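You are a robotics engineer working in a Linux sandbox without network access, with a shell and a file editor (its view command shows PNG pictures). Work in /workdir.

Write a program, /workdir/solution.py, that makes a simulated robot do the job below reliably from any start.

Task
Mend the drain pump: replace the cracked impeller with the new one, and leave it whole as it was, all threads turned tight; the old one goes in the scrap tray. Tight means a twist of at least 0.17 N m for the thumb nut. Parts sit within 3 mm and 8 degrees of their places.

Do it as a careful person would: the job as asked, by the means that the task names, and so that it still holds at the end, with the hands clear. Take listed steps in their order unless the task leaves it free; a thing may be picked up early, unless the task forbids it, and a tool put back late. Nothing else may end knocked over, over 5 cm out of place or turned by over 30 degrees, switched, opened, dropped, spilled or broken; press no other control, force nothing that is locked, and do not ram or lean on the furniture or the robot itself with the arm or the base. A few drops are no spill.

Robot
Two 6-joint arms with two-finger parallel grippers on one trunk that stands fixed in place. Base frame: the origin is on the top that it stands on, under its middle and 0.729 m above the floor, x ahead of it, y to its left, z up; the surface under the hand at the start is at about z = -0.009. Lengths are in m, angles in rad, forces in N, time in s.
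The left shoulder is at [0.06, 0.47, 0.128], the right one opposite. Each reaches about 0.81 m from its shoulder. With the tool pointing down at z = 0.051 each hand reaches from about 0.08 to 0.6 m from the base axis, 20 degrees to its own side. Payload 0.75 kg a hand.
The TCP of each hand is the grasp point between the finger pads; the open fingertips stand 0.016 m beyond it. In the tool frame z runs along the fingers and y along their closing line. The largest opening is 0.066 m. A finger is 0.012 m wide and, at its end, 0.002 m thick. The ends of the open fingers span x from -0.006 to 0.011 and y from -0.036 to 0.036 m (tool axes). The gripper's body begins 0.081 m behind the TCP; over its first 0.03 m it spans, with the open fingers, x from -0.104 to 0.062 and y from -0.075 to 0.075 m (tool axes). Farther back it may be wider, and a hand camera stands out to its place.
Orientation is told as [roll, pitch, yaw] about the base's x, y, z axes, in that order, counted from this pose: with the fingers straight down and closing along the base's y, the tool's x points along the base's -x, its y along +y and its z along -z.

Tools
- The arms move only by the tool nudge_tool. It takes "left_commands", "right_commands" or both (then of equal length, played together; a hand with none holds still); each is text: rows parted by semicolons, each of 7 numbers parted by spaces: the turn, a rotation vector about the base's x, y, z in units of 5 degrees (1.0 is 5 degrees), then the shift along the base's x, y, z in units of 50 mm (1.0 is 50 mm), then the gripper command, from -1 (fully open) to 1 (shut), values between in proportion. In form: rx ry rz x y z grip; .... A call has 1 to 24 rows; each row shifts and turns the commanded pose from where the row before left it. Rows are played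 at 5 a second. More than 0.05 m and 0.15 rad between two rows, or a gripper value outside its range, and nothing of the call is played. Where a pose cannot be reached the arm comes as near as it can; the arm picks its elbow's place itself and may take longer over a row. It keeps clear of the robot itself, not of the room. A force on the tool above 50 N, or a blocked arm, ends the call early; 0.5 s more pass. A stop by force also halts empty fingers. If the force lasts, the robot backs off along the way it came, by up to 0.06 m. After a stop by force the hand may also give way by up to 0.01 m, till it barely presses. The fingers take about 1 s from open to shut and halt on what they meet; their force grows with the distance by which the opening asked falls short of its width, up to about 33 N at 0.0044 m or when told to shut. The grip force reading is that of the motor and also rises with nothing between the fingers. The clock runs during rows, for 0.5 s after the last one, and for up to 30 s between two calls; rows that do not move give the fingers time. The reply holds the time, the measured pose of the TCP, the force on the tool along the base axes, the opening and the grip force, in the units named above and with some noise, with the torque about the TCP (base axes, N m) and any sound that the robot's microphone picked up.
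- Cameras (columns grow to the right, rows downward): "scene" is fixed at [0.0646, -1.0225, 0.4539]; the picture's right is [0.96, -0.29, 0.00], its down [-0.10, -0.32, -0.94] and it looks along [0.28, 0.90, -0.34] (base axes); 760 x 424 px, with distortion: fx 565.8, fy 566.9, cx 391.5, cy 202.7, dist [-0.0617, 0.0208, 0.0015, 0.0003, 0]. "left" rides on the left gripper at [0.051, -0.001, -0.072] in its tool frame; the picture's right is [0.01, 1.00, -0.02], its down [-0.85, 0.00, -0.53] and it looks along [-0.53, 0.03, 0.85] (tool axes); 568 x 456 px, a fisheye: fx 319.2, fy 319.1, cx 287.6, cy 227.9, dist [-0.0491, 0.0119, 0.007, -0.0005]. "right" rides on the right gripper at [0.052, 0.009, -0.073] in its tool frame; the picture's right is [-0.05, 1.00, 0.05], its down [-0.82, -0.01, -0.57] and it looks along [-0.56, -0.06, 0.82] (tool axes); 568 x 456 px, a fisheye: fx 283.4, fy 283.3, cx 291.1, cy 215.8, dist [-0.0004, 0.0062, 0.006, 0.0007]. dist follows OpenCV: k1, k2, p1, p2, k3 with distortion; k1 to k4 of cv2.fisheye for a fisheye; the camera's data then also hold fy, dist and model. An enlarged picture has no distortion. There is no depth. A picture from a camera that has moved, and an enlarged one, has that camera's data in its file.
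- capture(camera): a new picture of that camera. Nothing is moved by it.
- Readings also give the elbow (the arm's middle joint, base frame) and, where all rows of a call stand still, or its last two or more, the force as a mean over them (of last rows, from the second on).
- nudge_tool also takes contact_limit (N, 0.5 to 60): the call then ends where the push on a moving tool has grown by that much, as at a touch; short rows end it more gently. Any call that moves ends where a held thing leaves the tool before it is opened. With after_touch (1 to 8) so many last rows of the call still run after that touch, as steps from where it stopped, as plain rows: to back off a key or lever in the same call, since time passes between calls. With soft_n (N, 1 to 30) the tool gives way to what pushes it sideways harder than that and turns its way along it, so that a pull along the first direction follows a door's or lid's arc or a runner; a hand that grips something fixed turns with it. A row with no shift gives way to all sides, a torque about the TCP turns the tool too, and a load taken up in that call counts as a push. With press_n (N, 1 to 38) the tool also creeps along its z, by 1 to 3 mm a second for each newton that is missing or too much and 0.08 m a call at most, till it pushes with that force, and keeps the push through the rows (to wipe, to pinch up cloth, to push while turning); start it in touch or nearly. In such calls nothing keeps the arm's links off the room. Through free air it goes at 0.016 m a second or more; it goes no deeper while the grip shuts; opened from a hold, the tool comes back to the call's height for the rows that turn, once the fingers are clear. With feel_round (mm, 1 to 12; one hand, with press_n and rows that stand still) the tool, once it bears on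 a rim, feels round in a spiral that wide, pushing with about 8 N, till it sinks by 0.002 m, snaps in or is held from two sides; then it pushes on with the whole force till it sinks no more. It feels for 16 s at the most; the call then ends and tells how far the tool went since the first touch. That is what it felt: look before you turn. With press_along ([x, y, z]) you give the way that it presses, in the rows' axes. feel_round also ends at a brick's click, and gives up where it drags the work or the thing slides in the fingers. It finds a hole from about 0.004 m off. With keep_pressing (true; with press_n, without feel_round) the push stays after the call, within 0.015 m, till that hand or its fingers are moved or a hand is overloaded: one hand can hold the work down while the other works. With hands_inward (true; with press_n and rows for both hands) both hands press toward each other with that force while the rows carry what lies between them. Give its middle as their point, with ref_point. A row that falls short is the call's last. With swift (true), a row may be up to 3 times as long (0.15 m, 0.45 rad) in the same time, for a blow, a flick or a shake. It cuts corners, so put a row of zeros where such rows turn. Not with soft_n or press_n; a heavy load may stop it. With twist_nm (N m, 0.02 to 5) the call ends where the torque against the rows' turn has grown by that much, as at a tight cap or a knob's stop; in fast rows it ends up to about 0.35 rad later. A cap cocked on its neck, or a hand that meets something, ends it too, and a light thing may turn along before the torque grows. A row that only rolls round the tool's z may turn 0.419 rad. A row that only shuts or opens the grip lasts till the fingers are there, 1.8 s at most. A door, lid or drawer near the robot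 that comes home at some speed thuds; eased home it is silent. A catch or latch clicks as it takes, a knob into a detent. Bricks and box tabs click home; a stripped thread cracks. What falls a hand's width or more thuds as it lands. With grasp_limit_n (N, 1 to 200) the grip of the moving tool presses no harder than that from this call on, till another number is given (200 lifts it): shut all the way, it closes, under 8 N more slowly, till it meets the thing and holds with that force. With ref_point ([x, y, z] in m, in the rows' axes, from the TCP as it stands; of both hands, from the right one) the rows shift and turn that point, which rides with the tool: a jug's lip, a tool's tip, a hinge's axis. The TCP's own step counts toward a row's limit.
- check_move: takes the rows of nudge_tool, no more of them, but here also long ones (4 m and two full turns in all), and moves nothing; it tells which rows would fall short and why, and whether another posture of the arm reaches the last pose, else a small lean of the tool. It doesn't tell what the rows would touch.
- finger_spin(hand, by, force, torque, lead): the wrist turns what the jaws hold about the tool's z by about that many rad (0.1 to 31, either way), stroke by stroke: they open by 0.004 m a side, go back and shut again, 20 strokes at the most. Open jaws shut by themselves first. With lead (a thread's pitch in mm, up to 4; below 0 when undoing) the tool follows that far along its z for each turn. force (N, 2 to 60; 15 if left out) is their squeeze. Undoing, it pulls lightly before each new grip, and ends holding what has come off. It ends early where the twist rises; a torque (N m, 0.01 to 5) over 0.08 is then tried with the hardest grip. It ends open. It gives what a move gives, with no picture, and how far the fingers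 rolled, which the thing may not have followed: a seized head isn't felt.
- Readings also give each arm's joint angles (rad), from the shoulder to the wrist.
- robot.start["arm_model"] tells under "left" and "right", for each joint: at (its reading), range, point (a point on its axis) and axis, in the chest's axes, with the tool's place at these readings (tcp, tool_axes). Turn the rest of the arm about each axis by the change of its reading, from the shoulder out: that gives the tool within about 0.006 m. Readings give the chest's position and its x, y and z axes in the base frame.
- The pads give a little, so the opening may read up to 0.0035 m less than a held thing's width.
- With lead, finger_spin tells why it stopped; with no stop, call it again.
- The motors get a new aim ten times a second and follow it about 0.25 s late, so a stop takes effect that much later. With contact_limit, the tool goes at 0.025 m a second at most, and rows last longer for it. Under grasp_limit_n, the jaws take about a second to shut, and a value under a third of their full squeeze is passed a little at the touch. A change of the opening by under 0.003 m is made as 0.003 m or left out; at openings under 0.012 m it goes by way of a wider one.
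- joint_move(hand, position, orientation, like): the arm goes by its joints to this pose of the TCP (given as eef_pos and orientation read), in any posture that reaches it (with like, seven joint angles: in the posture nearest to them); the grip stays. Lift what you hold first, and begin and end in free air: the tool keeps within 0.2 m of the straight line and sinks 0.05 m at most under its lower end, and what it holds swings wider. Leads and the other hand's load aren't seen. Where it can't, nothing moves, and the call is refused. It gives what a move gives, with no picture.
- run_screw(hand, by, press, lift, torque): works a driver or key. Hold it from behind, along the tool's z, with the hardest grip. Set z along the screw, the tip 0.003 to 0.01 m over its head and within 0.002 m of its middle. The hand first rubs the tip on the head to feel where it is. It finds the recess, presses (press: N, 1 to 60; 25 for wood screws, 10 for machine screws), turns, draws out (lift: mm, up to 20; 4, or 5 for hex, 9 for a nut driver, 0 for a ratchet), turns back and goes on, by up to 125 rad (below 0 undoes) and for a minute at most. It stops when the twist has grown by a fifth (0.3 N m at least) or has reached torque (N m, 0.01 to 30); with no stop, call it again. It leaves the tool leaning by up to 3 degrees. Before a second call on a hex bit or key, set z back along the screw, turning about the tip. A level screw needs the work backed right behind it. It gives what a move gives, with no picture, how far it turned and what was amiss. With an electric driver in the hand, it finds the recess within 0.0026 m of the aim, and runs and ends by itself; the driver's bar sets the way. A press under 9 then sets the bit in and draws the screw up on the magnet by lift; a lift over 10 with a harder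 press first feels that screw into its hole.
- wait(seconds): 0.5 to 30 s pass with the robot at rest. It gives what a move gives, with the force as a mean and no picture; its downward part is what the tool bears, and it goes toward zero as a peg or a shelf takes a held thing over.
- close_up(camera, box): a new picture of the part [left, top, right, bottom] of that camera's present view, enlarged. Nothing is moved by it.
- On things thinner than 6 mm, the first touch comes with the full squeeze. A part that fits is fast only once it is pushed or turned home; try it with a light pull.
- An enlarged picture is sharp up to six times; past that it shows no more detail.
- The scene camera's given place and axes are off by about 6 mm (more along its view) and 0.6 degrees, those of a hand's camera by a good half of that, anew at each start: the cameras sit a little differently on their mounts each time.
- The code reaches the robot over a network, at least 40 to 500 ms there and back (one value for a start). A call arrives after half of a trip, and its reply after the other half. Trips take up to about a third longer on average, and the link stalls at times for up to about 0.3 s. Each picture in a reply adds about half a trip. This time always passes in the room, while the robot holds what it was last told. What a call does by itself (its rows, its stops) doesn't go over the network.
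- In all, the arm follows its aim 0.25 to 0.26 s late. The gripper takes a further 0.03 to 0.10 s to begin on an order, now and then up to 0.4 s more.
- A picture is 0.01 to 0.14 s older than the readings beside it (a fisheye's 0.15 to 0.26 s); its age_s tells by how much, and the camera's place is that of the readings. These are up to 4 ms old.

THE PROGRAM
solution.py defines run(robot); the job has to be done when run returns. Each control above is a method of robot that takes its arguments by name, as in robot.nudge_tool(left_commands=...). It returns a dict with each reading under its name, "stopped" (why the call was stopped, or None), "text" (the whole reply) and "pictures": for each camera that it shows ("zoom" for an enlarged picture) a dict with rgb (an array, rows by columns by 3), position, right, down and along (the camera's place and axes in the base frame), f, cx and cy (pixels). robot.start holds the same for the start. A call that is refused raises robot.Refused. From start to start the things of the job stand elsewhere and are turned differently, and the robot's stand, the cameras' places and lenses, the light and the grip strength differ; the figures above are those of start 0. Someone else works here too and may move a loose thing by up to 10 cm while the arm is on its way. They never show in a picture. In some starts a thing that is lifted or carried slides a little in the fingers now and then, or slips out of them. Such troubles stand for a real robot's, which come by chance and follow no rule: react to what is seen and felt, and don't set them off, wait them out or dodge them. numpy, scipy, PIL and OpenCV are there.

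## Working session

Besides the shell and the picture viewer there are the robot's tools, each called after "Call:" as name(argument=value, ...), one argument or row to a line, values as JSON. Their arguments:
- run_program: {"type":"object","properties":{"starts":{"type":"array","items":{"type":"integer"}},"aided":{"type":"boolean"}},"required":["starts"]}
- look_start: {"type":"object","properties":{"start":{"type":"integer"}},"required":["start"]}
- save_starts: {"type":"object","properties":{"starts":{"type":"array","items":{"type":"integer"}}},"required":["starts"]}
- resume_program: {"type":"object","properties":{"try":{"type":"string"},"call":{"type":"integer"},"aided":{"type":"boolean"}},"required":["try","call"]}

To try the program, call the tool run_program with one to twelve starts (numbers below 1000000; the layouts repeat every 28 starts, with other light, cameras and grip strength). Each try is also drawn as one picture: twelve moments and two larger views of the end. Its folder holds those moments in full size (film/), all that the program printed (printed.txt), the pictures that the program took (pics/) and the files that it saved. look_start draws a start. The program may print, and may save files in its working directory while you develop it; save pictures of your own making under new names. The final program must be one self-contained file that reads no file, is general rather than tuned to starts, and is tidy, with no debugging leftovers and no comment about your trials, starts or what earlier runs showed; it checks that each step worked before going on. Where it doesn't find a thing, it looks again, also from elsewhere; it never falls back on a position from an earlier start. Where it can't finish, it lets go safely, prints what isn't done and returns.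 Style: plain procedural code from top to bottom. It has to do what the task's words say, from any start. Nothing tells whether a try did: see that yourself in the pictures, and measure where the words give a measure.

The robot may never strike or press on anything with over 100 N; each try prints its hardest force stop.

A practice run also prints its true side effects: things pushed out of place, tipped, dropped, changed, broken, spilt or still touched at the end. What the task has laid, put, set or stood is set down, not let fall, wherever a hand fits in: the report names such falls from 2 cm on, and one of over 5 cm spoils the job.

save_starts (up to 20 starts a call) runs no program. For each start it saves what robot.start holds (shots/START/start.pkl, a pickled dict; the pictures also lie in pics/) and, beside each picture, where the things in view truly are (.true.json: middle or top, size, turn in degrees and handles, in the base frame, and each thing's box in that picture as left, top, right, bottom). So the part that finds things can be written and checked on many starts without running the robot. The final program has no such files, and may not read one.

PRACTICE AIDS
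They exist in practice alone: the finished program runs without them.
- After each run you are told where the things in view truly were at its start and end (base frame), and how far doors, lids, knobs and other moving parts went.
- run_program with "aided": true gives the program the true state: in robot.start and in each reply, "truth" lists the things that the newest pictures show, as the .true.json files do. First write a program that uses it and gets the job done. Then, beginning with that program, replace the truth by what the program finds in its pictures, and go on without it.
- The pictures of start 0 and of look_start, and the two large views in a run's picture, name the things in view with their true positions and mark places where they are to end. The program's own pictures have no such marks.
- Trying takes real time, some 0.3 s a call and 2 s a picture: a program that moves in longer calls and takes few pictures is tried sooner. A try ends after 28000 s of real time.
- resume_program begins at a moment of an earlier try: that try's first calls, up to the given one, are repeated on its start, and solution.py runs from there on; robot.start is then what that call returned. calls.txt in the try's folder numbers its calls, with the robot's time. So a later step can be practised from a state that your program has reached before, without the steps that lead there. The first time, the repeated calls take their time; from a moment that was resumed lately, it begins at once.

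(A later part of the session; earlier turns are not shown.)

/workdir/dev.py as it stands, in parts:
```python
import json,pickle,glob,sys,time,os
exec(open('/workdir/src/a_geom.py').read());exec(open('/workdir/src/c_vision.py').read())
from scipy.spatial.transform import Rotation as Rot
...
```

```bash
cd /workdir && sed -n 900,1290p solution.py
```

```text
    if not arm["holds"]:
        set_fingers(job, arm, WIDEST)
    return zoom(job, arm, apply(inv(camera_pose(job, arm)), spot + ring(reach, 0, count=12)[:, :3]), 0)


def sight_pump(job, arm, span, turn=42 * DEG):
    """Looks for the pump in its place, then within span and turn of it, then without trusting the part that is worked on."""
    return look_at_pump(job, arm) or any(look_at_pump(job, arm, span, turn=turn, vague=vague) for vague in (None, job["part"]))


def see_pump(job, arm):
    """Brings the pump's place up to date; a pump that is far from where it was interrupts the step."""
    was = pump_pose(job)
    if not sight_pump(job, arm, 0.035):
        raise InterruptedError("the pump is not to be seen in its place")
    if size(minus(pump_pose(job), was) * [1, 1, 1, 0.05, 0.05, 0.05]) > 0.015:
        raise InterruptedError("the pump has moved")


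def find_pump(job, arm):
    for x, y, turn in ((0, 0.03, 42), (-0.06, 0.1, 180), (0.06, 0.1, 180)):
        overlook(job, arm, pump_pose(job)[:3, 3] + (x, y * arm["side"], 0), 0.1)
        if sight_pump(job, arm, 0.11, turn * DEG):
            return
    raise RuntimeError("the pump cannot be found standing upright")


def turned(T, name, span, step):
    """T turned about its own axis by up to span each way, as far as its symmetry tells turns apart."""
    turns = PARTS[name]["turns"] if name in PARTS else 2
    span = min(span, np.pi / turns) if turns else 0
    count = int(np.ceil(span / step))
    return [T @ level((0, 0, 0), angle) for angle in np.linspace(-span, span, 2 * count + 1)]


def spot_under(model, T):
    """The point under the middle of a thing at T that is level with its lowest point."""
    points = apply(T, model["edges"][:, :3])
    return np.r_[points[:, :2].mean(axis=0), points[:, 2].min()]


def resting(model, spot, R):
    return pose(spot - spot_under(model, pose(R=R)), R)


def on_any_face(job, name, T):
    """T and, for a nut, which tumbles when it falls, the other ways in which it may lie there."""
    model = part_shape(job, name)
    spot = np.minimum(spot_under(model, T), (np.inf, np.inf, pump_pose(job)[2, 3]))
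    return [T] + [resting(model, spot, rot(UP * yaw * DEG) @ rot((0, tilt, 0)))
                  for tilt in NUT_FACES if "nut" in name for yaw in range(0, 360, 15 if 0 < tilt < 3 else 360)]


def radius_of(model):
    return float(np.linalg.norm(model["edges"][:, :2], axis=1).max())


def match(job, arm, name, guesses, span, turn, slack, picture=None):
    """The best fit of a thing within span and turn of the guessed poses; "at" is its pose in the base frame."""
    model, view = part_shape(job, name), inv(camera_pose(job, arm))
    blockers, up = in_the_way(job, arm, arm["holds"] != name, pump_shape(job, name)), view[:3, 2]
    picture = picture or zoom(job, arm, apply(view @ guesses[0], model["edges"][:, :3]), span)
    radius = radius_of(model) * picture["f"] / max((view @ guesses[0])[2, 3], 0.03)
    cell = int(np.clip(radius / 22, 2, 6))
    starts = [view @ T for guess in guesses for T in turned(guess, name, turn, 1.8 * cell / radius)]
    fits = search(picture, model, starts, up, span, blockers, slack, 3 + len(guesses) // 2, cell)
    if fits and "nut" in name and radius > 60:
        knurled = shape(KNURLED_NUT, job["x"][SCALE])
        starts = [fits[0]["pose"] @ level((0, 0, 0), angle * DEG) for angle in range(0, 360, 3)]
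        finer = search(picture, knurled, starts, up, 1.2 * MM, blockers, slack)
        if radius > 90 or finer and finer[0]["score"] > fits[0]["score"]:
            model, fits = knurled, finer
    if not fits:
        return {"score": 0.0, "at": guesses[0], "picture": picture}
    starts = [pose(fits[0]["pose"][:3, 3] * far, fits[0]["pose"][:3, :3]) for far in (0.97, 0.985, 1, 1.015, 1.03)]
    best = max(fits[:1] + search(picture, model, starts, up, 1 * MM, blockers, slack, 5, 2), key=lambda f: f["score"])
    in_the_open = name != "tray" and slack == LOOSE
    share = min(best["count"] / max((0.45 if in_the_open else 0.2) * len(model["edges"]), 60), 1)
    return dict(best, at=inv(view) @ best["pose"], score=best["score"] * share, picture=picture)


def tint(colours):
    logs = np.log(np.asarray(colours, float) + 10)
    return logs - logs.mean(axis=-1, keepdims=True)


def only_brass(picture):
    """The picture without the edges that lie away from anything of the colour of brass."""
    brass = cv2.inRange(cv2.cvtColor(cv2.blur(picture["rgb"], (3, 3)), cv2.COLOR_RGB2HSV), (14, 80, 20), (36, 255, 255))
    near = cv2.dilate(cv2.medianBlur(brass, 13), np.ones((21, 21), np.uint8))[..., None] > 0
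    return dict(picture, gx=picture["gx"] * near, gy=picture["gy"] * near, maps={})


def is_twin(job, name, found):
    """Whether a match is the other part of the same shape: the other nut by its place, an impeller by its colour."""
    other = TWINS.get(name)
    if "impeller" in name:
        hub = pixels(found["picture"], apply(found["pose"], ring(5.7, 21)[:, :3] * mm(job)))
        seen = np.median(tint(sample(found["picture"]["rgb"], hub)), axis=0)
        own = job["tints"].setdefault(name, seen)
        if other in job["tints"] and size(seen - job["tints"][other]) < size(seen - own) - 0.1:
            return True
    return other in job["lying"] and size(found["at"][:2, 3] - job["lying"][other][:2, 3]) < 0.012


def locate(job, arm, name, T, span=0.012):
    """Looks whether a loose thing lies within span of T, and notes how it lies."""
    found = match(job, arm, name, on_any_face(job, name, T), span, 8 * DEG, LOOSE)
    if found["score"] < 0.7:
        flat = level(np.r_[T[:2, 3], pump_pose(job)[2, 3]], yaw_of(T))
        slants = [plus(flat, np.r_[-UP * 0.003, axis]) for axis in ring(0.38, 0, count=8)[:, :3]] * (name != "tray")
        again = match(job, arm, name, [flat, shifted(flat, -UP * BOARD)] + slants, span, 30 * DEG, LOOSE, found["picture"])
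        found = max(found, again, key=lambda f: f["score"])
    height = spot_under(part_shape(job, name), found["at"])[2] - pump_pose(job)[2, 3]
    if found["score"] < 0.6 or name in PARTS and abs(height) > 0.02 or is_twin(job, name, found):
        return False
    job["lying"][name] = found["at"] if tilt_of(found["at"]) > 3 * DEG else level(found["at"][:3, 3], yaw_of(found["at"]))
    return True


def hunt(job, arm, name, last):
    """Searches the table for a loose thing, first round the pose last and then farther off."""
    model, z = part_shape(job, name), pump_pose(job)[2, 3]
    spots = [np.array([x, y * arm["side"], z]) for x in (0.08, 0.22, 0.36) for y in (0.0, 0.15, 0.3)]
    for spot in [np.r_[last[:2, 3], z]] + sorted(spots, key=lambda s: size(s - last[:3, 3])):
        picture = overlook(job, arm, spot, 0.12 + radius_of(model))
        picture = only_brass(picture) if "nut" in name else picture
        view, blockers = inv(camera_pose(job, arm)), in_the_way(job, arm, pump=pump_shape(job))
        radius = radius_of(model) * picture["f"] / apply(view, spot)[2]
        cell, tiles = 2 if radius < 40 else 3, (-0.09, -0.03, 0.03, 0.09)
        ways = [T for face in on_any_face(job, name, level(spot, yaw_of(last))) for T in turned(face, name, np.pi, 2.5 * cell / radius)]
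        starts = [view @ shifted(T, (x, y, 0)) for x in tiles for y in tiles for T in ways]
        tried = []
        for found in search(picture, model, starts, view[:3, 2], 0.035, blockers, LOOSE, 24, cell):
            T = inv(view) @ found["pose"]
            likely = found["score"] * found["count"] > 0.08 * len(model["edges"])
            if likely and len(tried) < 4 and all(size(T[:3, 3] - other) > 0.012 for other in tried):
                tried.append(T[:3, 3])
                if locate(job, arm, name, T):
                    return
    raise RuntimeError(f"the {name} cannot be found lying so that it can be taken")


def see_hold(job, arm):
    """Measures how the held part sits in the fingers."""
    name, tool = arm["holds"], tool_pose(job, arm)
    found = match(job, arm, name, [tool @ arm["hold"]], 5 * MM, 3 * DEG, HELD)
    if found["score"] < 0.65:
        pads = tool @ pose(UP * 0.011)
        slid = [pads @ pose(UP * down * MM, rot((0, angle * DEG, 0))) @ inv(pads) @ tool @ arm["hold"]
                for down in (0, 4) for angle in (0, -7, 7, -14, 14, -22, 22)]
        found = max(found, match(job, arm, name, slid, 8 * MM, 9 * DEG, HELD), key=lambda f: f["score"])
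    if found["score"] < 0.5:
        raise InterruptedError(f"the {name} is not to be seen in the fingers")
    arm["hold"] = inv(tool) @ found["at"]


def see_seated(job, arm, name, height=0.0):
    """The pose, counted from its seat, of a part that is about height above it. None if it is not there."""
    guesses = [shifted(seat(job, name), UP * (height + more * MM)) for more in (0, -2, 2, 4)]
    found = match(job, arm, name, guesses, 4 * MM, 30 * DEG if "impeller" in name else 2 * DEG, HELD)
    T = inv(seat(job, name)) @ found["at"]
    return T if found["score"] > 0.5 and size(T[:2, 3]) < 4 * MM and not is_twin(job, name, found) else None


def see_studs(job, arm, name):
    """A part's seat in the pump's frame as its studs show it; the loose parts round them may sit a little aside."""
    home = pose(np.array(PARTS[name]["seat"]) * mm(job))
    model = shape([p for side in STUDS if side * home[1, 3] >= 0 for p in STUDS[side]], job["x"][SCALE])
    T, blockers = inv(camera_pose(job, arm)) @ pump_pose(job), in_the_way(job, arm)
    blockers += [(part_shape(job, other), inv(camera_pose(job, arm)) @ seat(job, other)) for other in job["fitted"]]
    picture = zoom(job, arm, apply(T, model["edges"][model["edges"][:, 2] > 0.1, :3]), 0.012)
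    fits = search(picture, model, [T], T[:3, 2], 2 * MM, blockers, (2 * MM, 0.1 * MM, 0.01 * DEG, 1 * DEG))
    return inv(T) @ fits[0]["pose"] @ home if fits and fits[0]["score"] > 0.5 else home


def obstacles(job, name):
    """Points on the mast, on and under the pump's edges, and on the loose things but for the one named."""
    points = [ring(0.04 if z < 0.09 else 0.025, z, count=16)[:, :3] for z in np.arange(0, 0.3, 0.02)]
    edges = pump_shape(job, name)["edges"][:, :3]
    points += [apply(pump_pose(job), edges[first::4] * (1, 1, share)) for first, share in ((0, 1), (2, 1), (1, 0.65), (3, 0.3))]
    points += [apply(T, part_shape(job, other)["edges"][::2, :3]) for other, T in job["lying"].items() if other != name]
    return np.vstack(points)


def within_reach(arm, tool):
    """Whether the arm takes a pose at the table with its wrist bent, and without leaning out over what stands behind the board."""
    place, fingers, facing = tool[:3, 3], tool[:3, 2], heading(arm, tool[:3, 3])
    return (fingers @ rot(UP * facing)[:, 0] > max(4 * (distance(arm, place) - 0.57), -0.3)
            and size(fingers - leaning(facing, 0.7)[:, 2]) > 0.27 and abs(wrap(yaw_of(tool) - facing)) < WRIST_END
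            and (fingers[0] > -0.1 or place[0] - 0.2 * fingers[0] < 0.35))


def clearance(job, arm, name, points, tool):
    """How far the hand, open round a part, stays from these points; 0 for a pose that is not within reach."""
    if not within_reach(arm, tool):
        return 0.0
    own, half = apply(inv(tool), points) / MM, open_round(job, name) / 2 / MM
    boxes = [(-8, 12, half + 9, -2, 15.8), (-15, 16, half + 19, -24, -2), (-30, 24, half + 42, -81, -24),
             (25, 80, 28, -100, -52), (-104, 62, 75, -260, -81)]
    outside = [np.maximum(np.maximum((x0, -y, z0) - own, own - (x1, y, z1)), 0) for x0, x1, y, z0, z1 in boxes]
    return float(np.linalg.norm(outside, axis=2).min()) * MM


def grasp_pose(job, name, T, R):
    """The tool's pose, with the axes R, that has the part at T between the pads."""
    if "nut" in name and tilt_of(T) > 30 * DEG:
        knurl = apply(T, UP * 10.6 * mm(job))
        spare = knurl[2] - spot_under(part_shape(job, name), T)[2] - (2 + 7 * abs(R[2, 0]) + 18 * abs(R[2, 1])) * MM
        tips = knurl + R[:, 2] * min(3.5 * MM, spare)
    else:
        tips = apply(T, UP * (PARTS[name]["tips"] * mm(job) + 0.004 * abs(lean_in(R.T @ T[:3, :3]))))
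    return pose(tips, R) @ pose((-NUT_AXIS if "nut" in name else -PAD_MIDDLE, 0, -FINGERTIP))


def lean_in(hold):
    """The hand's lean at which a part that is so held stands upright."""
    return float(np.arctan2(-hold[0, 2], -hold[2, 2]))


def holding_at(arm, T, yaw):
    """The tool's pose that has the held part at T, turned as near to yaw as the part's symmetry allows."""
    turns = PARTS[arm["holds"]]["turns"]
    turn = wrap(yaw_of(inv(T) @ level((0, 0, 0), yaw)) - yaw_of(inv(arm["hold"])))
    return T @ level((0, 0, 0), turn - wrap(turn, 2 * np.pi / turns) if turns else turn) @ inv(arm["hold"])


def open_round(job, name):
    return min(PARTS[name]["width"] * mm(job) + 0.012, WIDEST)


def way_to_work(job, arm, name):
    """The hand's yaw and lean for a part on the pump."""
    home = seat(job, name)
    yaw = heading(arm, home[:3, 3]) if name in ("cover", "housing") else yaw_of(home) - arm["side"] * 80 * DEG
    lean = np.clip((distance(arm, home[:3, 3]) - 0.5) / 0.25, 0.35 * (name == "old impeller"), 0.4)
    return yaw, float(lean) * ("nut" not in name)


def awkwardness(job, arm, name, hold):
    """By what angle a hold is off those with which the part can be fitted."""
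    yaw, least = way_to_work(job, arm, name)
    turn = wrap(yaw_of(seat(job, name) @ inv(hold)) - yaw, 2 * np.pi / (PARTS[name]["turns"] or 360))
    return max(least - lean_in(hold), lean_in(hold) - max(least, 0.3), abs(turn) - 0.55, 0)


def way_to_pick(job, arm, name, T):
    """The tool's axes with which the hand best takes a part that lies at T."""
    points, facing, (yaw, least) = obstacles(job, name), heading(arm, T[:3, 3]), way_to_work(job, arm, name)
    usual = facing
    if name in ("cover", "housing"):
        usual = yaw + wrap(yaw_of(T) - yaw_of(pump_pose(job)), 2 * np.pi / PARTS[name]["turns"])
    ways = []
    for turn in np.arange(-15, 15) * 12 * DEG:
        for lean in least + 0.1 * (np.arange(-31, 32) if "nut" in name else np.arange(-4, 5)):
            R = swing(UP, T[:3, 2]) @ leaning(usual + turn, lean)
            if -R[2, 2] > np.cos(STEEPEST) and abs(R[2, 1]) < 0.45:
                tool = grasp_pose(job, name, T, R)
                room = min(clearance(job, arm, name, points, tool) / MM, 12)
                cost = abs(wrap(yaw_of(R) - usual)) + 8 * abs(lean) + 10 * abs(R[2, 1])
                if room > 2:
                    ways.append((room - cost - 4 * (awkwardness(job, arm, name, inv(tool) @ T) > 0.01), R))
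    if not ways:
        raise RuntimeError(f"the hand has no room to take the {name}")
    return max(ways, key=lambda way: way[0])[1]


def bare_places(job, arm, name):
    """Poses for a part on bare board, the best first."""
    pump, cell = pump_pose(job), 0.004
    middle = apply(pump, (0, 0.17 * arm["side"], 0))
    picture = overlook(job, arm, middle, 0.17)
    steps = np.arange(-45, 46) * cell
    grid = middle + np.stack(np.meshgrid(steps, steps, [0], indexing="ij"), axis=-1).reshape(-1, 3)
    points = apply(inv(camera_pose(job, arm)), grid)
    uv = pixels(picture, points)
    seen = ((uv > 0) & (uv < np.array(picture["rgb"].shape[1::-1]) - 1)).all(axis=1)
    for model, T in in_the_way(job, arm, pump=pump_shape(job)):
        seen &= ~hidden(model, apply(inv(T), points), inv(T)[:3, 3], 1 * MM)
    for other, T in job["lying"].items():
        seen &= ~hidden(part_shape(job, other), apply(inv(T), grid), (inv(T) @ camera_pose(job, arm))[:3, 3], 1 * MM)
    colours = sample(cv2.blur(picture["rgb"], (5, 5)), uv).astype(float)
    board = np.median(colours[seen & (np.abs(apply(inv(pump), grid)[:, :2]) < (0.1, 0.2)).all(axis=1)], axis=0)
    light = colours.sum(axis=1) / board.sum()
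    bare = seen & (np.linalg.norm(tint(colours) - tint(board), axis=1) < 0.17) & (light > 0.45) & (light < 1.4)
    bare = np.pad(bare.reshape(len(steps), -1)[1:-1, 1:-1], 1).astype(np.uint8)
    room = cv2.distanceTransform(bare, cv2.DIST_L2, 5) * cell
    outline, ranked = part_shape(job, name)["edges"][::4, :3], []
    for spot in grid[room.ravel() > 0.02][::3]:
        cells = np.clip(np.round((apply(level(spot - middle, yaw_of(pump)), outline)) / cell).astype(int) + 45, 0, 90)
        spare = min(room[cells[:, 0], cells[:, 1]].min(), 0.016)
        if spare > 0:
            ranked.append((size(spot - apply(pump, ASIDE[name])) - 4 * spare, level(spot, yaw_of(pump))))
    return [T for _, T in sorted(ranked, key=lambda r: r[0])]


def free_place(job, arm, name):
    """A pose for a part on bare board, as upright as its hold allows and with room for the hand, and the hand's yaw there."""
    places, points, model = bare_places(job, arm, name), obstacles(job, name), part_shape(job, name)
    usual, least = way_to_work(job, arm, name)
    if not arm["holds"]:
        arm = dict(arm, holds=name, hold=inv(grasp_pose(job, name, seat(job, name), leaning(usual, least))) @ seat(job, name))
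    lean = float(np.clip(lean_in(arm["hold"]), -STEEPEST, STEEPEST))
    for turn in sorted(np.arange(-10, 11) * 0.3, key=abs):
        yaw = usual + turn
        for T in places:
            if abs(lean) == STEEPEST:
                T = resting(model, T[:3, 3], leaning(yaw, lean) @ arm["hold"][:3, :3])
            tool = holding_at(arm, T, yaw)
            again = grasp_pose(job, name, T, leaning(yaw_of(tool), least))
            if all(clearance(job, arm, name, points, either) > 0.012 for either in (tool, again)):
                return T, yaw
    raise RuntimeError(f"there is no free place for the {name}")


# ---------------------------------------------------------------- handling parts

def shut_on(job, arm, name, T):
    """Shuts the fingers on the part that lies at T."""
    set_fingers(job, arm, 0)
    if abs(arm["gap"] + 1.5 * MM - PARTS[name]["width"] * mm(job)) > 3.5 * MM:
        ease(job, arm, open_round(job, name))
        raise InterruptedError(f"the fingers missed the {name}")
    arm["holds"], arm["hold"] = name, inv(tool_pose(job, arm)) @ T


def line_up(job, arm, goal, tip, height):
    """Brings the tool about height above goal, near enough for a descent to steer the rest."""
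    for _ in range(3):
        miss = miss_of(job, arm, goal, tip)
        if size(miss[:2]) < 3 * MM and size(miss[3:5]) < 1.3 * DEG and abs(miss[5]) < 0.7 * DEG and -miss[2] > 0.6 * height:
            break
        glide(job, arm, [shifted(goal, UP * (height + 0.012)), shifted(goal, UP * height)])


def reach_down(job, arm, name, grasp):
    """Lowers the open fingers round a part."""
    line_up(job, arm, grasp, FINGERTIP, 0.032)
    if creep(job, arm, grasp, stride=0.009) > 2.5 * MM:
        raise InterruptedError(f"the fingers met something above the {name}")
    settle(job, arm, grasp, FINGERTIP, 1 * MM)


def back_off(job, arm):
    glide(job, arm, [shifted(tool_pose(job, arm), UP * 0.035)], pace=0.012)


def pick_up(job, arm, name):
    for _ in range(5):
        T = job["lying"][name]
        R = way_to_pick(job, arm, name, T)
        set_fingers(job, arm, open_round(job, name))
        travel(job, arm, shifted(grasp_pose(job, name, T, R), UP * 0.035))
        if not locate(job, arm, name, T):
            hunt(job, arm, name, T)
        elif size(minus(job["lying"][name], T)[:3]) < 0.008 and T[:3, 2] @ job["lying"][name][:3, 2] > 0.998:
            T = job["lying"][name]
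            reach_down(job, arm, name, grasp_pose(job, name, T, R))
            shut_on(job, arm, name, T)
            del job["lying"][name]
            glide(job, arm, [shifted(tool_pose(job, arm), UP * 0.02)], pace=0.008)
            see_hold(job, arm)
            return
    raise InterruptedError(f"the {name} does not lie still")


def set_down(job, arm, T, yaw):
    name = arm["holds"]
    travel(job, arm, holding_at(arm, shifted(T, UP * 0.035), yaw))
    see_hold(job, arm)
    goal, foot = holding_at(arm, T, yaw), arm["hold"][2, 3]
    line_up(job, arm, goal, foot, 0.03)
    if creep(job, arm, shifted(goal, UP * 2 * MM), foot, 0.01) < 1 * MM:
        creep(job, arm, shifted(goal, -UP * 0.02), foot, 2.5 * MM, 3, 2 * MM)
    job["lying"][name] = tool_pose(job, arm) @ arm["hold"]
    ease(job, arm, open_round(job, name))
    back_off(job, arm)
    if not locate(job, arm, name, job["lying"][name]):
        hunt(job, arm, name, job["lying"][name])


def hold_down(job, arm):
    """Bears on the motor's flange with the shut fingertips, the hand leaning away from the other one."""
    pump, spot = pump_pose(job), np.array([19, 36, 68]) * mm(job)
    slant = pose(R=leaning(1 + yaw_of(pump) / 2, -48 * DEG)) @ pose(-UP * FINGERTIP)
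    set_fingers(job, arm, 0)
    for back, height in ((0.05, 0.02), (0, 0.018)):
        glide(job, arm, [shifted(slant, apply(pump, spot) + UP * height) @ pose(-UP * back)], pace=0.01 + back / 2)
        found = fit_pump(job, arm, 0.02, turn=6 * DEG)
        if not found:
            raise InterruptedError("the motor is not to be seen from the side")
```

```bash
cd /workdir && sed -n 1290,1650p solution.py
```

```text
            raise InterruptedError("the motor is not to be seen from the side")
        pump = camera_pose(job, arm) @ found["pose"]
    left = creep(job, arm, shifted(slant, apply(pump, spot) - UP * 8 * MM), stride=4 * MM, force=4)
    if not 2 * MM < left < 14 * MM:
        raise InterruptedError("the fingers missed the motor's flange")
    push(job, arm, 33)


def draw_off(job, arm):
    """Lifts the held part off its shaft or studs, or lowers it again if the pump comes along. Whether it came off."""
    name, start = arm["holds"], tool_pose(job, arm)
    ease(job, arm)
    clear = shifted(start, UP * (PARTS[name]["pin"] * mm(job) + 0.004 - (inv(seat(job, name)) @ start @ arm["hold"])[2, 3]))
    if "impeller" in name:
        left = drive(job, arm, clear, FINGERTIP, 56)
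    else:
        left = creep(job, arm, clear, stride=(3 if "nut" in name else 6) * MM, leeway=0.7 * MM)
    if left > 1 * MM and name in ("cover", "housing"):
        left = drive(job, arm, clear, FINGERTIP, 20)
    job["fitted"].remove(name)
    if left < 1 * MM and (arm["force"][2] > -7 or look_at_pump(job, arm, may_have_moved=False)):
        return True
    job["fitted"].append(name)
    if tool_pose(job, arm)[2, 3] > start[2, 3] + 1 * MM:
        creep(job, arm, start, stride=3 * MM, force=2, leeway=1 * MM)
    return False


def reach_fitted(job, arm, name):
    """Lowers the open fingers round a part on the pump. Gives its pose, counted from its seat."""
    R = leaning(*way_to_work(job, arm, name))
    set_fingers(job, arm, open_round(job, name))
    travel(job, arm, shifted(grasp_pose(job, name, seat(job, name), R), UP * 0.035))
    see_pump(job, arm)
    seated = see_seated(job, arm, name)
    if seated is None:
        raise InterruptedError(f"the {name} is not to be seen on the pump")
    seated = level(seated[:3, 3], yaw_of(seated))
    reach_down(job, arm, name, grasp_pose(job, name, seat(job, name) @ seated, R))
    return seated


def take_off(job, arm, name):
    seated = reach_fitted(job, arm, name)
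    if "nut" in name:
        off = unscrew(job, arm, name, seated[2, 3])
    else:
        shut_on(job, arm, name, seat(job, name) @ seated)
        if "impeller" in name:
            hold_down(job, job["arms"]["left"])
        off = draw_off(job, arm)
        take_turn(job, arm["name"])
    if not off:
        raise InterruptedError(f"the {name} does not come off")
    see_hold(job, arm)


def put_on(job, arm):
    """Lowers the held part over its shaft or studs, down to its seat or, a nut, to the thread."""
    name = arm["holds"]
    pin, wide = PARTS[name]["pin"] * mm(job), name in ("cover", "housing")
    yaw = yaw_of(pump_pose(job)) - arm["side"] * 80 * DEG
    aside = wide * rot(UP * heading(arm, pump_pose(job)[:3, 3])) @ (0.0, -0.05 * arm["side"], 0)
    for x, y in ((0, 0), (0, 0), (0.7, 0), (-0.7, 0), (0, 0.7), (0, -0.7)):
        travel(job, arm, holding_at(arm, shifted(seat(job, name), aside + UP * (pin + 0.03)), yaw))
        see_pump(job, arm)
        home = see_studs(job, arm, name) @ pose((x * MM, y * MM, 0))
        if wide:
            glide(job, arm, [holding_at(arm, shifted(seat(job, name), UP * (pin + height)), yaw) for height in (0.03, 0.022)])
            look_at_pump(job, arm, may_have_moved=False)
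        see_hold(job, arm)
        goal, foot = holding_at(arm, pump_pose(job) @ home, yaw), arm["hold"][2, 3]
        line_up(job, arm, shifted(goal, UP * pin), foot, 0.02)
        begun = shifted(goal, UP * (pin - 5 * MM))
        if creep(job, arm, begun, foot, 4.5 * MM) < 2 * MM or "impeller" in name and drive(job, arm, begun, foot, 20) < 1.5 * MM:
            break
        ease(job, arm)
        back_off(job, arm)
    else:
        raise InterruptedError(f"the {name} does not go on")
    if "nut" in name:
        creep(job, arm, goal, foot, 2 * MM, 3, 1 * MM)
    else:
        creep(job, arm, shifted(goal, UP * 2 * MM), foot, 6 * MM, leeway=1 * MM)
        drive(job, arm, shifted(goal, -UP * 6 * MM), foot, 38 if "impeller" in name else 14)
    job["fitted"].append(name)
    ease(job, arm, open_round(job, name))

# ---------------------------------------------------------------- the thumb nuts

PITCH = 1.0 * MM
FLAT = 24 * DEG
# Twists in N m: up to SLACK a nut runs freely. It is turned to FIRM or, where the pads do not hold that, to TIGHT,
# which still leaves a margin over the 0.17 that is asked for.
SLACK, TIGHT, FIRM = 0.09, 0.25, 0.31


def regrip_nut(job, arm, name, height, way):
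    """Rolls the open hand back against way, looks how the nut stands on its stud and takes it by two flats. Gives its height."""
    roll(job, arm, -way * (WRIST_END - 0.2))
    seated = see_seated(job, arm, name, height)
    if seated is None:
        see_pump(job, arm)
        seated = see_seated(job, arm, name, height)
    if seated is None:
        raise InterruptedError(f"the {name} is not to be seen on its stud")
    T = seat(job, name) @ level(seated[:3, 3], yaw_of(seated))
    turn = wrap(yaw_of(T) + FLAT - hand_angles(arm, tool_pose(job, arm))[0] - way * 0.1, np.pi / 4) + way * 0.1
    if abs(turn) > 0.05:
        roll(job, arm, wrist_angle(arm) + turn)
    settle(job, arm, grasp_pose(job, name, T, leaning(hand_angles(arm, tool_pose(job, arm))[0], 0)), 0.012, 0.8 * MM)
    shut_on(job, arm, name, T)
    return seated[2, 3]


def turn_nut(job, arm, by, **limits):
    return roll(job, arm, wrist_angle(arm) + by, PITCH * by / (2 * np.pi), **limits)


def spin_nut(job, arm, way):
    """Turns the held nut to the end of the wrist's range, if it runs freely. Whether it did."""
    free = turn_nut(job, arm, way * 0.08) < SLACK or turn_nut(job, arm, way * 0.03) < SLACK
    if free:
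        turn_nut(job, arm, way * WRIST_END - wrist_angle(arm), twist_nm=0.16)
    return free


def keep_still(job, arm, newtons):
    """Bears harder on the held nut if the pump has turned along with it. Gives the force with which it bears."""
    facing = yaw_of(pump_pose(job))
    see_pump(job, arm)
    if abs(wrap(yaw_of(pump_pose(job)) - facing)) < 3.5 * DEG:
        return newtons
    if newtons > 20:
        raise RuntimeError(f"the pump turns along with the {arm['holds']}")
    push(job, arm, newtons + 8)
    return newtons + 8


def loosen(job, arm):
    """Turns the held nut back in small steps till it gives, bearing on it to keep the pump still."""
    newtons = 8
    push(job, arm, newtons)
    for _ in range(6):
        if max(turn_nut(job, arm, 0.08), turn_nut(job, arm, 0.08)) < SLACK + 0.02:
            break
        newtons = keep_still(job, arm, newtons)
    ease(job, arm)


def unscrew(job, arm, name, height):
    """Undoes the nut between the open fingers till a light pull lifts it off its stud. Whether it came off."""
    ease(job, arm)
    for stroke in range(14):
        height = regrip_nut(job, arm, name, height, 1)
        if stroke == 0 and height < 2 * PITCH or not spin_nut(job, arm, 1) and height < 2 * PITCH:
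            loosen(job, arm)
            spin_nut(job, arm, 1)
        if height > 3.6 * PITCH and draw_off(job, arm):
            return True
        ease(job, arm, open_round(job, name))
    return False


def tighten(job, arm):
    """Turns the held nut on in small steps, bearing on it to keep the pump still. Whether it came tight in this stroke."""
    newtons, step, twists = 10, 0.03, [0.0]
    see_pump(job, arm)
    push(job, arm, newtons)
    while wrist_angle(arm) - step > -WRIST_END - 0.1:
        twists.append(turn_nut(job, arm, -step))
        firm = sum(twist > 0.14 for twist in twists)
        enough = np.interp(firm, (8, 20), (FIRM, TIGHT))
        if twists[-1] > enough + 0.07 or min(twists[-1], np.mean(twists[-2:])) > enough:
            return True
        step = min(2 * step, 0.2 if twists[-1] < SLACK else 0.06)
        if twists[-1] > 0.14 and firm % 3 == 0:
            newtons = keep_still(job, arm, newtons)
    return False


def screw_down(job, arm, name, height):
    """Runs the nut between the open fingers down its thread and turns it tight."""
    for _ in range(14):
        height = regrip_nut(job, arm, name, height, -1)
        push(job, arm, 3)
        tight = not (height > 1.9 * PITCH and spin_nut(job, arm, -1)) and tighten(job, arm)
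        ease(job, arm, open_round(job, name))
        if tight:
            return
    raise InterruptedError(f"the {name} does not run down its thread")


# ---------------------------------------------------------------- the job

def new_job(robot):
    start = robot.start
    spread = np.diag(ARM_SPREAD * 2 + [0.03, 0.1, 0.1, 0.008, 0.5]) ** 2
    job = {"robot": robot, "arms": {}, "x": np.r_[np.zeros(36), 0.96, 0.25, 0.0, 0.005, 0.0], "spread": spread,
           "fitted": ["old impeller", "housing", "cover", "left nut", "right nut"], "part": None,
           "lying": {}, "places": {}, "tints": {}}
    chest = pose(start["chest position"], squared(np.transpose(start["chest axes"])))
    for name, side in (("left", 1), ("right", -1)):
        model = start["arm_model"][name]
        job["arms"][name] = {"name": name, "side": side, "model": model, "chest": chest, "lens": start["pictures"][name],
                             "shoulder": apply(chest, model["point"][1]), "trim": np.zeros(6), "lead": np.zeros(6),
                             "rub": 0.06, "grip": -1.0, "holds": None, "hold": None}
    take_readings(job, start)
    for arm in job["arms"].values():
        lens = arm["lens"]
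        arm["camera"] = inv(arm["read"]) @ pose(lens["position"], squared(np.c_[lens["right"], lens["down"], lens["along"]]))
    return job


def survey(job):
    """Calibrates both arms on the pump, and finds the new impeller and the tray."""
    left, right = job["arms"]["left"], job["arms"]["right"]
    for arm in (left, right):
        aim_anew(job, arm)
        calibrate_camera(job, arm)
    for x, y, yaw in ((0.22, -0.12, 0.3), (0.16, -0.06, 0.8), (0.3, -0.1, 1.3)):
        glide(job, right, [hand((x, y, 0.3), yaw, (0.15, 0.35, 0))])
        if look_at_pump(job, right, 0.11):
            break
    else:
        raise RuntimeError("the pump cannot be found")
    calibrate_arm(job, right)
    hunt(job, right, "new impeller", pump_pose(job) @ pose((-0.07, -0.14, 0)))
    hunt(job, right, "tray", pump_pose(job) @ pose((0.04, -0.22, 0)))
    calibrate_arm(job, take_turn(job, "left"))


def take(job, arm, name):
    """Gets a part into the hand, from wherever it is. One that is held awkwardly is set down and taken anew."""
    if name in job["fitted"]:
        take_off(job, arm, name)
    for _ in range(7):
        if name in job["lying"]:
            pick_up(job, arm, name)
        if awkwardness(job, arm, name, arm["hold"]) < 0.15:
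            return
        set_down(job, arm, *free_place(job, arm, name))
    raise RuntimeError(f"the {name} cannot be taken upright")


def lay_aside(job, arm, name):
    if name not in job["places"]:
        job["places"][name] = free_place(job, arm, name)
    take(job, arm, name)
    set_down(job, arm, *job["places"][name])


def see_tray(job, arm):
    """The pose of the tray's floor."""
    overlook(job, arm, job["lying"]["tray"][:3, 3], 0.1)
    if not locate(job, arm, "tray", job["lying"]["tray"]):
        hunt(job, arm, "tray", job["lying"]["tray"])
    return level(np.r_[job["lying"]["tray"][:2, 3], pump_pose(job)[2, 3] + 0.004], yaw_of(job["lying"]["tray"]))


def scrap(job, arm, name):
    take(job, arm, name)
    tray = see_tray(job, arm)
    set_down(job, arm, shifted(tray, (-0.008, 0, 0)), np.pi / 2 + wrap(yaw_of(tray), np.pi))
    if (np.abs(apply(inv(see_tray(job, arm)), job["lying"][name][:3, 3])) > (0.028, 0.043, 0.016)).any():
        raise InterruptedError(f"the {name} does not lie in the tray")


def refit(job, arm, name):
    if "nut" in name and name in job["fitted"]:
        screw_down(job, arm, name, reach_fitted(job, arm, name)[2, 3])
    else:
        take(job, arm, name)
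        put_on(job, arm)
        if "nut" in name:
            screw_down(job, arm, name, 5 * MM)
    back_off(job, arm)
    see_pump(job, arm)
    seated = see_seated(job, arm, name)
    if seated is None:
        raise InterruptedError(f"the {name} is not to be seen in its place")
    if seated[2, 3] > (1 if "impeller" in name else 2) * MM or tilt_of(seated) > 4 * DEG:
        take_off(job, arm, name)
        raise InterruptedError(f"the {name} did not go home")


def recover(job, arm, name):
    """After an interruption: brings the hand clear, and finds out anew where the pump and the part are."""
    for either in job["arms"].values():
        aim_anew(job, either)
    take_turn(job, arm["name"])
    last = tool_pose(job, arm) @ arm["hold"] if arm["holds"] else job["lying"].get(name, seat(job, name))
    if not arm["holds"] or name in job["fitted"] or not gripping(job, arm):
        ease(job, arm, open_round(job, name))
    back_off(job, arm)
    find_pump(job, arm)
    if not arm["holds"]:
        job["lying"].pop(name, None)
        job["fitted"] = [other for other in job["fitted"] if other != name]
        if any(see_seated(job, arm, name, height * MM) is not None for height in range(0, int(PARTS[name]["pin"]), 8)):
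            job["fitted"].append(name)
        else:
            hunt(job, arm, name, last)


def let_go(job, arm):
    """Frees the hand and brings it clear: a loose part is set down on the board, one on the pump stays there."""
    name = arm["holds"]
    if name and name not in job["fitted"] and gripping(job, arm):
        set_down(job, arm, *free_place(job, arm, name))
    elif name:
        ease(job, arm, open_round(job, name))
    rest(job, arm)


STEPS = [(lay_aside, "left", "left nut"), (lay_aside, "right", "right nut"), (lay_aside, "left", "cover"),
         (lay_aside, "left", "housing"), (scrap, "right", "old impeller"), (refit, "right", "new impeller"),
         (refit, "left", "housing"), (refit, "left", "cover"), (refit, "left", "left nut"), (refit, "right", "right nut")]


def carry_out(job, step, arm, name):
    """Does one step, and takes it up again after an interruption."""
    job["part"] = name
    for attempt in range(8):
        try:
            if attempt:
                recover(job, arm, name)
            step(job, take_turn(job, arm["name"]), name)
            return
        except (InterruptedError, job["robot"].Refused) as trouble:
            print(f"Interrupted at the {name}: {trouble}")
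    raise RuntimeError(f"too many interruptions at the {name}")


def stand_clear(job):
    for arm in job["arms"].values():
        for _ in range(3):
            try:
                aim_anew(job, arm)
                let_go(job, arm)
                break
            except (RuntimeError, InterruptedError, job["robot"].Refused) as trouble:
                print(f"The {arm['name']} hand is not clear yet: {trouble}")


def run(robot):
    job, to_do = new_job(robot), list(STEPS)
    try:
        survey(job)
        while to_do:
            step, side, name = to_do[0]
            carry_out(job, step, job["arms"][side], name)
            del to_do[0]
        print("The new impeller is in, the pump is closed with both nuts tight, and the old impeller lies in the tray.")
    except (RuntimeError, InterruptedError, robot.Refused) as trouble:
        print(f"Stopped: {trouble}. Not done:", ", ".join(f"{step.__name__.replace('_', ' ')} the {name}" for step, _, name in to_do))
    stand_clear(job)
```

```bash
cd /workdir && cat lg.py && python3 lg.py 040_start133 195 232 . 170 | head -90
```

```text
import sys,re,os
# lg.py RUN a b [regex] [width]
run,a,b=sys.argv[1],int(sys.argv[2]),int(sys.argv[3]);rx=re.compile(sys.argv[4] if len(sys.argv)>4 else '.');w=int(sys.argv[5]) if len(sys.argv)>5 else 190
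n=0
for l in open(f'/workdir/runs/{run}/log.txt'):
    m=re.match(r'\[(\d+)\]',l)
    if m and a<=int(m.group(1))<=b and rx.search(l) and not re.search(r"TEXT \['stops so far: \d+'\]",l):
        l=re.sub(r'\s+',' ',l).replace('[ ','[').replace(' ]',']')
        print(l[:w]);n+=1
        if n>=150: print('...');break
[195] * roll -2.58 right tip [-1. -55.4 122.8] lean [-0.3 -0.5] F [1.3 0.2 0.4] M [-0.06 0.04 -0.08] gap 0.0221 lead [-0. -5. 3. 2. -8. -9.] 
[196] * roll 2.84 right tip [-3. -54.1 123.8] lean [-0.8 -0.2] F [0.6 -0.2 2.1] M [-0.11 0.04 -0.05] gap 0.0221 lead [-1. -6. 4. 0. -10. -10.] 
[198] creep [0.6 0.4 11.5 2.9 -0.1 -1.9] behind 3.0 F [0.2 1. -7.7] 
[199] creep [2.3 0.8 11.3 8.4 -1.6 -2.7] behind 5.7 F [-0.6 -1.5 -11.1] 
[199] STAYS ON right nut 0.01126353249165915 
[201] * roll -2.65 right tip [-5. -54.4 124.1] lean [-0.7 -0.8] F [1.3 2.7 -0.8] M [-0.01 -0.06 0.07] gap 0.036 lead [-2. -6. 2. -2. -1. 6.] 
[202] saw d0202_036_right_nut score 0.89 447 
[202] seated right nut 0.89 [-2.8 -1.01 4.74] yaw 138.9 tilt 0.0 
[202] settle [1.6 -0.2 -0.6 17.2 -8.5 0.] 
[203] settle [0.9 -0.8 -0.4 -0.9 0.7 1.1] 
[204] settle [1. 1.6 -0.4 10.2 0.5 -0.4] 
[205] settle [-0. -0.5 -0.3 1.4 5.4 -6.7] 
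[206] * shut right tip [-3. -54.6 123.8] lean [0.4 -0.2] F [-0.3 0.5 0.3] M [0. 0.02 -0.01] gap 0.0221 lead [-6. -6. 6. 0. -8. -5.] 
[207] * roll -2.57 right tip [-3. -54.6 123.8] lean [0.4 -0.1] F [1.4 2.4 0.1] M [-0.07 0.18 -0.08] gap 0.0221 lead [-5. -5. 4. -1. -6. -12.] 
[208] * roll 2.84 right tip [-3.8 -53.8 124.5] lean [-0.1 0.5] F [1.6 1.3 0.7] M [0.01 0.16 -0.05] gap 0.0221 lead [-2. -6. 4. -5. -5. -9.] 
[210] creep [0.1 0. 10.6 0. -0. -1.] behind 2.9 F [1.9 1.5 -3.8] 
[211] creep [1.4 0.9 10.5 4.9 -2.3 -2.8] behind 5.8 F [0.4 0.1 -9.3] 
[211] STAYS ON right nut 0.010475104024427806 
[213] * roll -2.64 right tip [-5.1 -56.2 125.2] lean [-0.1 -0.4] F [-0.8 -1.8 -2.1] M [0.05 -0.02 0.] gap 0.036 lead [-1. -4. 1. 1. -7. 7.] 
[214] saw d0214_037_right_nut score 0.90 444 
[214] seated right nut 0.90 [-4.15 -1.78 5.77] yaw 94.2 tilt 0.2 
[215] saw d0215_038_pump score 0.49 517 
[216] saw d0216_039_pump score 0.50 519 
[217] saw d0217_040_pump score 0.60 416 
[217] learn right True chi 123.2 pump [0.2768 -0.0131 0.0046 0.18] scale 0.9937 [7. -1. -8. -45. 30. 48.] 
[217] TROUBLE right nut the pump is not to be seen in its place 
[217] CHECKPOINT r1.1 real 756 s clock 337.4 pump [0.2769 -0.0096 0.0046 0.2326] 
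[223] glide right miss [-0. 1.7 -0.2] lead [-0. -1. -1. 0. 1. -0.1] [-1. -17. 3. -3. -5. -2.] trim [-1. 4. -3. 1. 0. -2.] 
[225] glide right miss [-0.1 0.4 -0.1] lead [1. -1. -1. -1. 1. -1.] [3. -11. -6. 0. -0. -3.] trim [-1. 2. 1. 1. -2. -2.] 
[228] saw d0228_041_pump score 0.69 1105 
[228] learn right True chi 46.3 pump [0.2741 -0.0107 0.0066 0.1952] scale 0.9951 [8. -5. -8. -41. 32. 50.] 
[229] saw d0229_042_right_nut score 0.87 454 
[229] seated right nut 0.87 [-1.23 -0.44 5.27] yaw 96.4 tilt 0.3 
[231] glide right miss [-0.3 -0.5 0.2] lead [-1. 1. 1. 0.2 -1. -1.] [-4. 11. 6. 0. -2. -6.] trim [-1. 2. 2. 1. -2. -1.] 
[232] saw d0232_043_pump score 0.71 852 
[232] learn right True chi 19.8 pump [0.2748 -0.0106 0.0063 0.1937] scale 0.9948 [7. -4. -7. -41. 29. 49.] 
```

```bash
cd /workdir && python3 lg.py 040_start137 262 292 . 170 | head -70; cat build.py
```

```text
[262] creep [-0. -0.1 11.1 -0.8 0.7 -1.] behind 6.0 F [1.3 4.8 -5.4] 
[263] creep [1. 1.2 11. 5. -3.4 -1.2] behind 8.9 F [-0.5 1.6 -11.8] 
[263] STAYS ON right nut 0.01098279444465071 
[265] * roll -2.64 right tip [-0.5 -56. 122.7] lean [-0.7 0.5] F [1.1 -0.4 -2.3] M [0.05 -0.05 0.07] gap 0.0355 lead [1. -5. -1. -1. 0. 6.] 
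[266] saw d0266_056_right_nut score 0.90 446 
[266] seated right nut 0.90 [-0.61 -2.06 4.71] yaw 150.3 tilt 0.1 
[266] settle [-0.3 -0.2 0.9 -6. -13.9 -0.] 
[267] * shut right tip [-0.8 -56.1 122.7] lean [-0.7 0.5] F [1. 1.5 0.4] M [0.05 -0.2 0.04] gap 0.0214 lead [0. -4. -1. -0. 0. -0.] 
[268] * roll -2.58 right tip [-0.5 -56.2 122.7] lean [-0.6 0.3] F [0. 0.2 1.] M [-0.2 -0.14 -0.12] gap 0.0214 lead [-1. -5. -0. 2. -1. -6.] 
[269] * roll 2.84 right tip [-1.9 -55.7 123.5] lean [-1.2 0.7] F [-0.1 -0.7 1.2] M [-0.18 0.12 -0.08] gap 0.0214 lead [2. -6. 0. -2. -3. -7.] 
[271] creep [0.1 -0. 10.3 -0.1 -0. -2.] behind 3.0 F [2.6 5.8 -3.5] 
[272] creep [0.1 -0. 10.2 -0.1 -0. -2.] behind 5.9 F [1.2 4.2 -5.7] 
[273] creep [1. 1.5 9.9 5. -3.4 -2.2] behind 8.6 F [-0.4 1.5 -11.2] 
[273] STAYS ON right nut 0.00985158557259519 
[275] * roll -2.64 right tip [-1. -58.3 123.8] lean [-1.1 0.2] F [1.1 0.4 -1.8] M [0.04 -0.04 0.06] gap 0.0355 lead [2. -5. -0. -0. 1. 8.] 
[276] saw d0276_057_right_nut score 0.88 419 
[276] seated right nut 0.88 [-1.12 -4.21 5.63] yaw 105.5 tilt 0.2 
[277] saw d0277_058_pump score 0.53 512 
[278] saw d0278_059_pump score 0.55 523 
[279] saw d0279_060_pump score 0.64 417 
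[279] learn right True chi 113.3 pump [0.2368 -0.0306 0.0035 0.1367] scale 0.9690 [-24. -5. -5. 31. 36. -8.] 
[279] TROUBLE right nut the pump is not to be seen in its place 
[279] CHECKPOINT r1.1 real 867 s clock 433.4 pump [0.2358 -0.0283 0.0035 0.1547] 
[285] glide right miss [0.2 0.9 -0.5] lead [-0.1 -1. -1. 0.1 1. 0.6] [-1. -13. -4. 1. 0. 2.] trim [-2. -3. 5. 0. -4. -1.] 
[287] glide right miss [-0.7 -0.9 0.4] lead [1. -1. -1. -1. 1. -1.] [4. -5. -13. -2. 2. -7.] trim [-2. -3. 6. 0. -4. -1.] 
[290] saw d0290_061_pump score 0.73 1106 
[290] learn right True chi 1.7 pump [0.2349 -0.0319 0.0037 0.1282] scale 0.9696 [-22. -6. -7. 29. 40. -5.] 
[291] saw d0291_062_right_nut score 0.81 454 
[291] seated right nut 0.81 [-0.02 -0.26 4.83] yaw 107.4 tilt 0.2 
import sys,re,glob,pickle,base64
# build.py [final] [extra.py] [resume=run:call]
args=sys.argv[1:]
final='final' in args
fs=sorted(glob.glob('/workdir/src/[a-y]_*.py'))
src=''.join(open(f).read() for f in fs)
if final:
    src=''.join(l for l in src.splitlines(True) if not l.rstrip().endswith('#D')).rstrip()+'\n'
else:
    src+='\n'+open('/workdir/src/z_dev.py').read()
    for a in args:
        if a.startswith('resume='):
            run,call,*at=a[7:].split(':');f=open(f'/workdir/runs/{run}/states.pkl','rb')
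            while True:
                c,tag,job=pickle.load(f)
                if str(c)==call or tag==call: break
            if at:
                c=int(at[0])
                for k,n,aim,q,F,M,gap,h in pickle.load(open(f'/workdir/runs/{run}/trace.pkl','rb')):
                    if k<=c: job['arms'][n]['aim']=aim
            for a_ in job['arms'].values(): a_.setdefault('rub',.06)
            print('resume at call',c,tag)
            src+='\ndef new_job(robot):\n    job=pickle.loads(base64.b64decode(%r));job["robot"]=robot;DEV["calls"]=%d;take_readings(job,robot.start) if "left_eef_pos" in robot.start else 0\n    return job\n'%(base64.b64encode(pickle.dumps(job)),c)
    for a in args:
        if a.endswith('.py'): src+='\n'+open(a).read()
compile(src,'solution.py','exec')
open('/workdir/solution.py','w').write(src)
import dis,builtins,ast
ns={};code=compile(src,'solution.py','exec');exec(code,ns);used=set()
def walk(c):
    for i in dis.get_instructions(c):
        if i.opname in('LOAD_GLOBAL','LOAD_NAME'):
            used.add(i.argval)
            if i.argval not in ns and not hasattr(builtins,i.argval): print('UNDEFINED',i.argval,'in',c.co_name)
    for k in c.co_consts:
        if hasattr(k,'co_code'): walk(k)
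walk(code)
if final:
    print('unused globals',[k for k in ns if k not in used and k not in('run','__builtins__','__doc__')])
    for f in ast.walk(ast.parse(src)):
        if isinstance(f,ast.FunctionDef):
            N=[n for n in ast.walk(f) if isinstance(n,ast.Name)]
            u=({n.id for n in N if isinstance(n.ctx,ast.Store)}|{a.arg for a in f.args.args})-{n.id for n in N if isinstance(n.ctx,ast.Load)}-{'_'}
            if u: print('unused in',f.name,u)
```

```bash
cd /workdir && python3 - <<'E'
p='src/a_geom.py';s=open(p).read()
if not s.startswith('"""'):
    s='''"""Mends the drain pump: takes off both thumb nuts, the cover and the housing, lays the cracked impeller in the scrap
tray, presses the new one on, and closes the pump again with its nuts tight.

Things are found by fitting models of their edges to the hand cameras' pictures. The same fits calibrate the arms.
"""

'''+s
    open(p,'w').write(s)
p='src/g_handle.py';s=open(p).read()
print(repr(s[-80:]))
open(p,'w').write(s.rstrip('\n')+'\n\n')
print(repr(open('src/h_nuts.py').read()[:60]))
E
python3 build.py final; grep -n -B3 "the thumb nuts" solution.py; grep -n -E "open\(|pickle|#D|print\(" solution.py; cp solution.py bak/final_041.py
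```

```text
'))  #D\n    job["fitted"].append(name)\n    ease(job, arm, open_round(job, name))\n'
'\n# ---------------------------------------------------------'
unused globals []
1382-    ease(job, arm, open_round(job, name))
1383-
1384-
1385:# ---------------------------------------------------------------- the thumb nuts
1627:            print(f"Interrupted at the {name}: {trouble}")
1639:                print(f"The {arm['name']} hand is not clear yet: {trouble}")
1650:        print("The new impeller is in, the pump is closed with both nuts tight, and the old impeller lies in the tray.")
1652:        print(f"Stopped: {trouble}. Not done:", ", ".join(f"{step.__name__.replace('_', ' ')} the {name}" for step, _, name in to_do))
```

Call:
run_program(
  starts=[140,141,142,143,144,145,146,148,149,150,151,156],
)

```text
start 140: the simulator could not run this start; take another

start 141: the simulator could not run this start; take another

start 142: the simulator could not run this start; take another

start 143: the simulator could not run this start; take another

start 144: the simulator could not run this start; take another

start 145: the simulator could not run this start; take another

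start 146: the simulator could not run this start; take another

start 148: the simulator could not run this start; take another

start 149: the simulator could not run this start; take another

start 150: the simulator could not run this start; take another

start 151: the simulator could not run this start; take another

start 156: the simulator could not run this start; take another
```

```bash
cd /workdir && ls -dt runs/* | head -15; df -h /workdir /tmp | cat; du -sh runs; free -g; uptime; ls runs/041* 2>/dev/null | head
```

```text
runs/040_start125
runs/040_start124
runs/040_start119
runs/040_start135
runs/040_start132
runs/040_start133
runs/040_start137
runs/040_start126
runs/040_start139
runs/040_start134
runs/040_start138
runs/040_start127
runs/039_start23
runs/039_start7
runs/039_start22
Filesystem      Size  Used Avail Use% Mounted on
/dev/vda        252G  5.8G   76G   8% /
/dev/vda        252G  5.8G   76G   8% /
4.3G	runs
               total        used        free      shared  buff/cache   available
Mem:               3           0           3           0           0           3
Swap:              0           0           0
 20:18:42 up 13:20,  0 users,  load average: 0.50, 0.19, 0.28
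```

Call:
run_program(
  starts=[157],
)

```text
start 157: the program ran to its end; ended at 1535 s after 917 calls; force stops 0; side effects: none; picture: runs/042_start157/film.png
truly, at the start (base frame, m): new impeller middle [0.072, -0.119, 0.02], turned 10.0 degrees; pump housing middle [0.193, -0.069, 0.094], turned -92.0 degrees; inlet cover middle [0.209, -0.07, 0.129], turned -92.0 degrees; thumb nut middle [0.211, -0.019, 0.129], turned -92.0 degrees; thumb nut middle [0.207, -0.121, 0.129], turned -92.0 degrees; scrap top [0.222, -0.28, 0.013], turned 84.0 degrees; leaflet middle [0.415, -0.47, 0.131], turned -94.0 degrees; bleach jug middle [0.421, 0.436, 0.143], turned 153.0 degrees; cream pillowcase middle [0.659, -0.484, 0.161], its own corners [[0.559, -0.29, 0.158], [0.558, -0.297, 0.16], [0.557, -0.296, 0.162], [0.565, -0.292, 0.162]], 28% lying open; ironing board middle [0.672, -0.389, -0.283], turned -95.0 degrees; scrap tray middle [0.222, -0.28, 0.02], turned 84.0 degrees; stain remover bottle middle [0.364, -0.811, 0.113], turned -31.0 degrees
truly, at the end (base frame, m): pump housing middle [0.209, -0.063, 0.094], turned -93.0 degrees; inlet cover middle [0.225, -0.063, 0.129], turned -92.0 degrees; thumb nut middle [0.227, -0.013, 0.128], turned -39.0 degrees; thumb nut middle [0.224, -0.114, 0.129], turned -155.0 degrees; cracked impeller middle [0.219, -0.282, 0.024], turned -95.0 degrees; scrap top [0.222, -0.279, 0.013], turned 84.0 degrees; scrap tray middle [0.222, -0.279, 0.02], turned 84.0 degrees; bleach jug middle [0.421, 0.436, 0.143], turned 153.0 degrees; leaflet middle [0.415, -0.47, 0.131], turned -94.0 degrees; pump motor middle [0.23, -0.064, 0.071], turned -92.0 degrees; pump repair board middle [0.2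, -0.054, 0.004], turned -95.0 degrees
truly, parts that move: iron heat dial turns from 0 (shut) to 270 (open) degrees: 0 at the start, 0 to 0 on the way, 0 at the end
The new impeller is in, the pump is closed with both nuts tight, and the old impeller lies in the tray.
```

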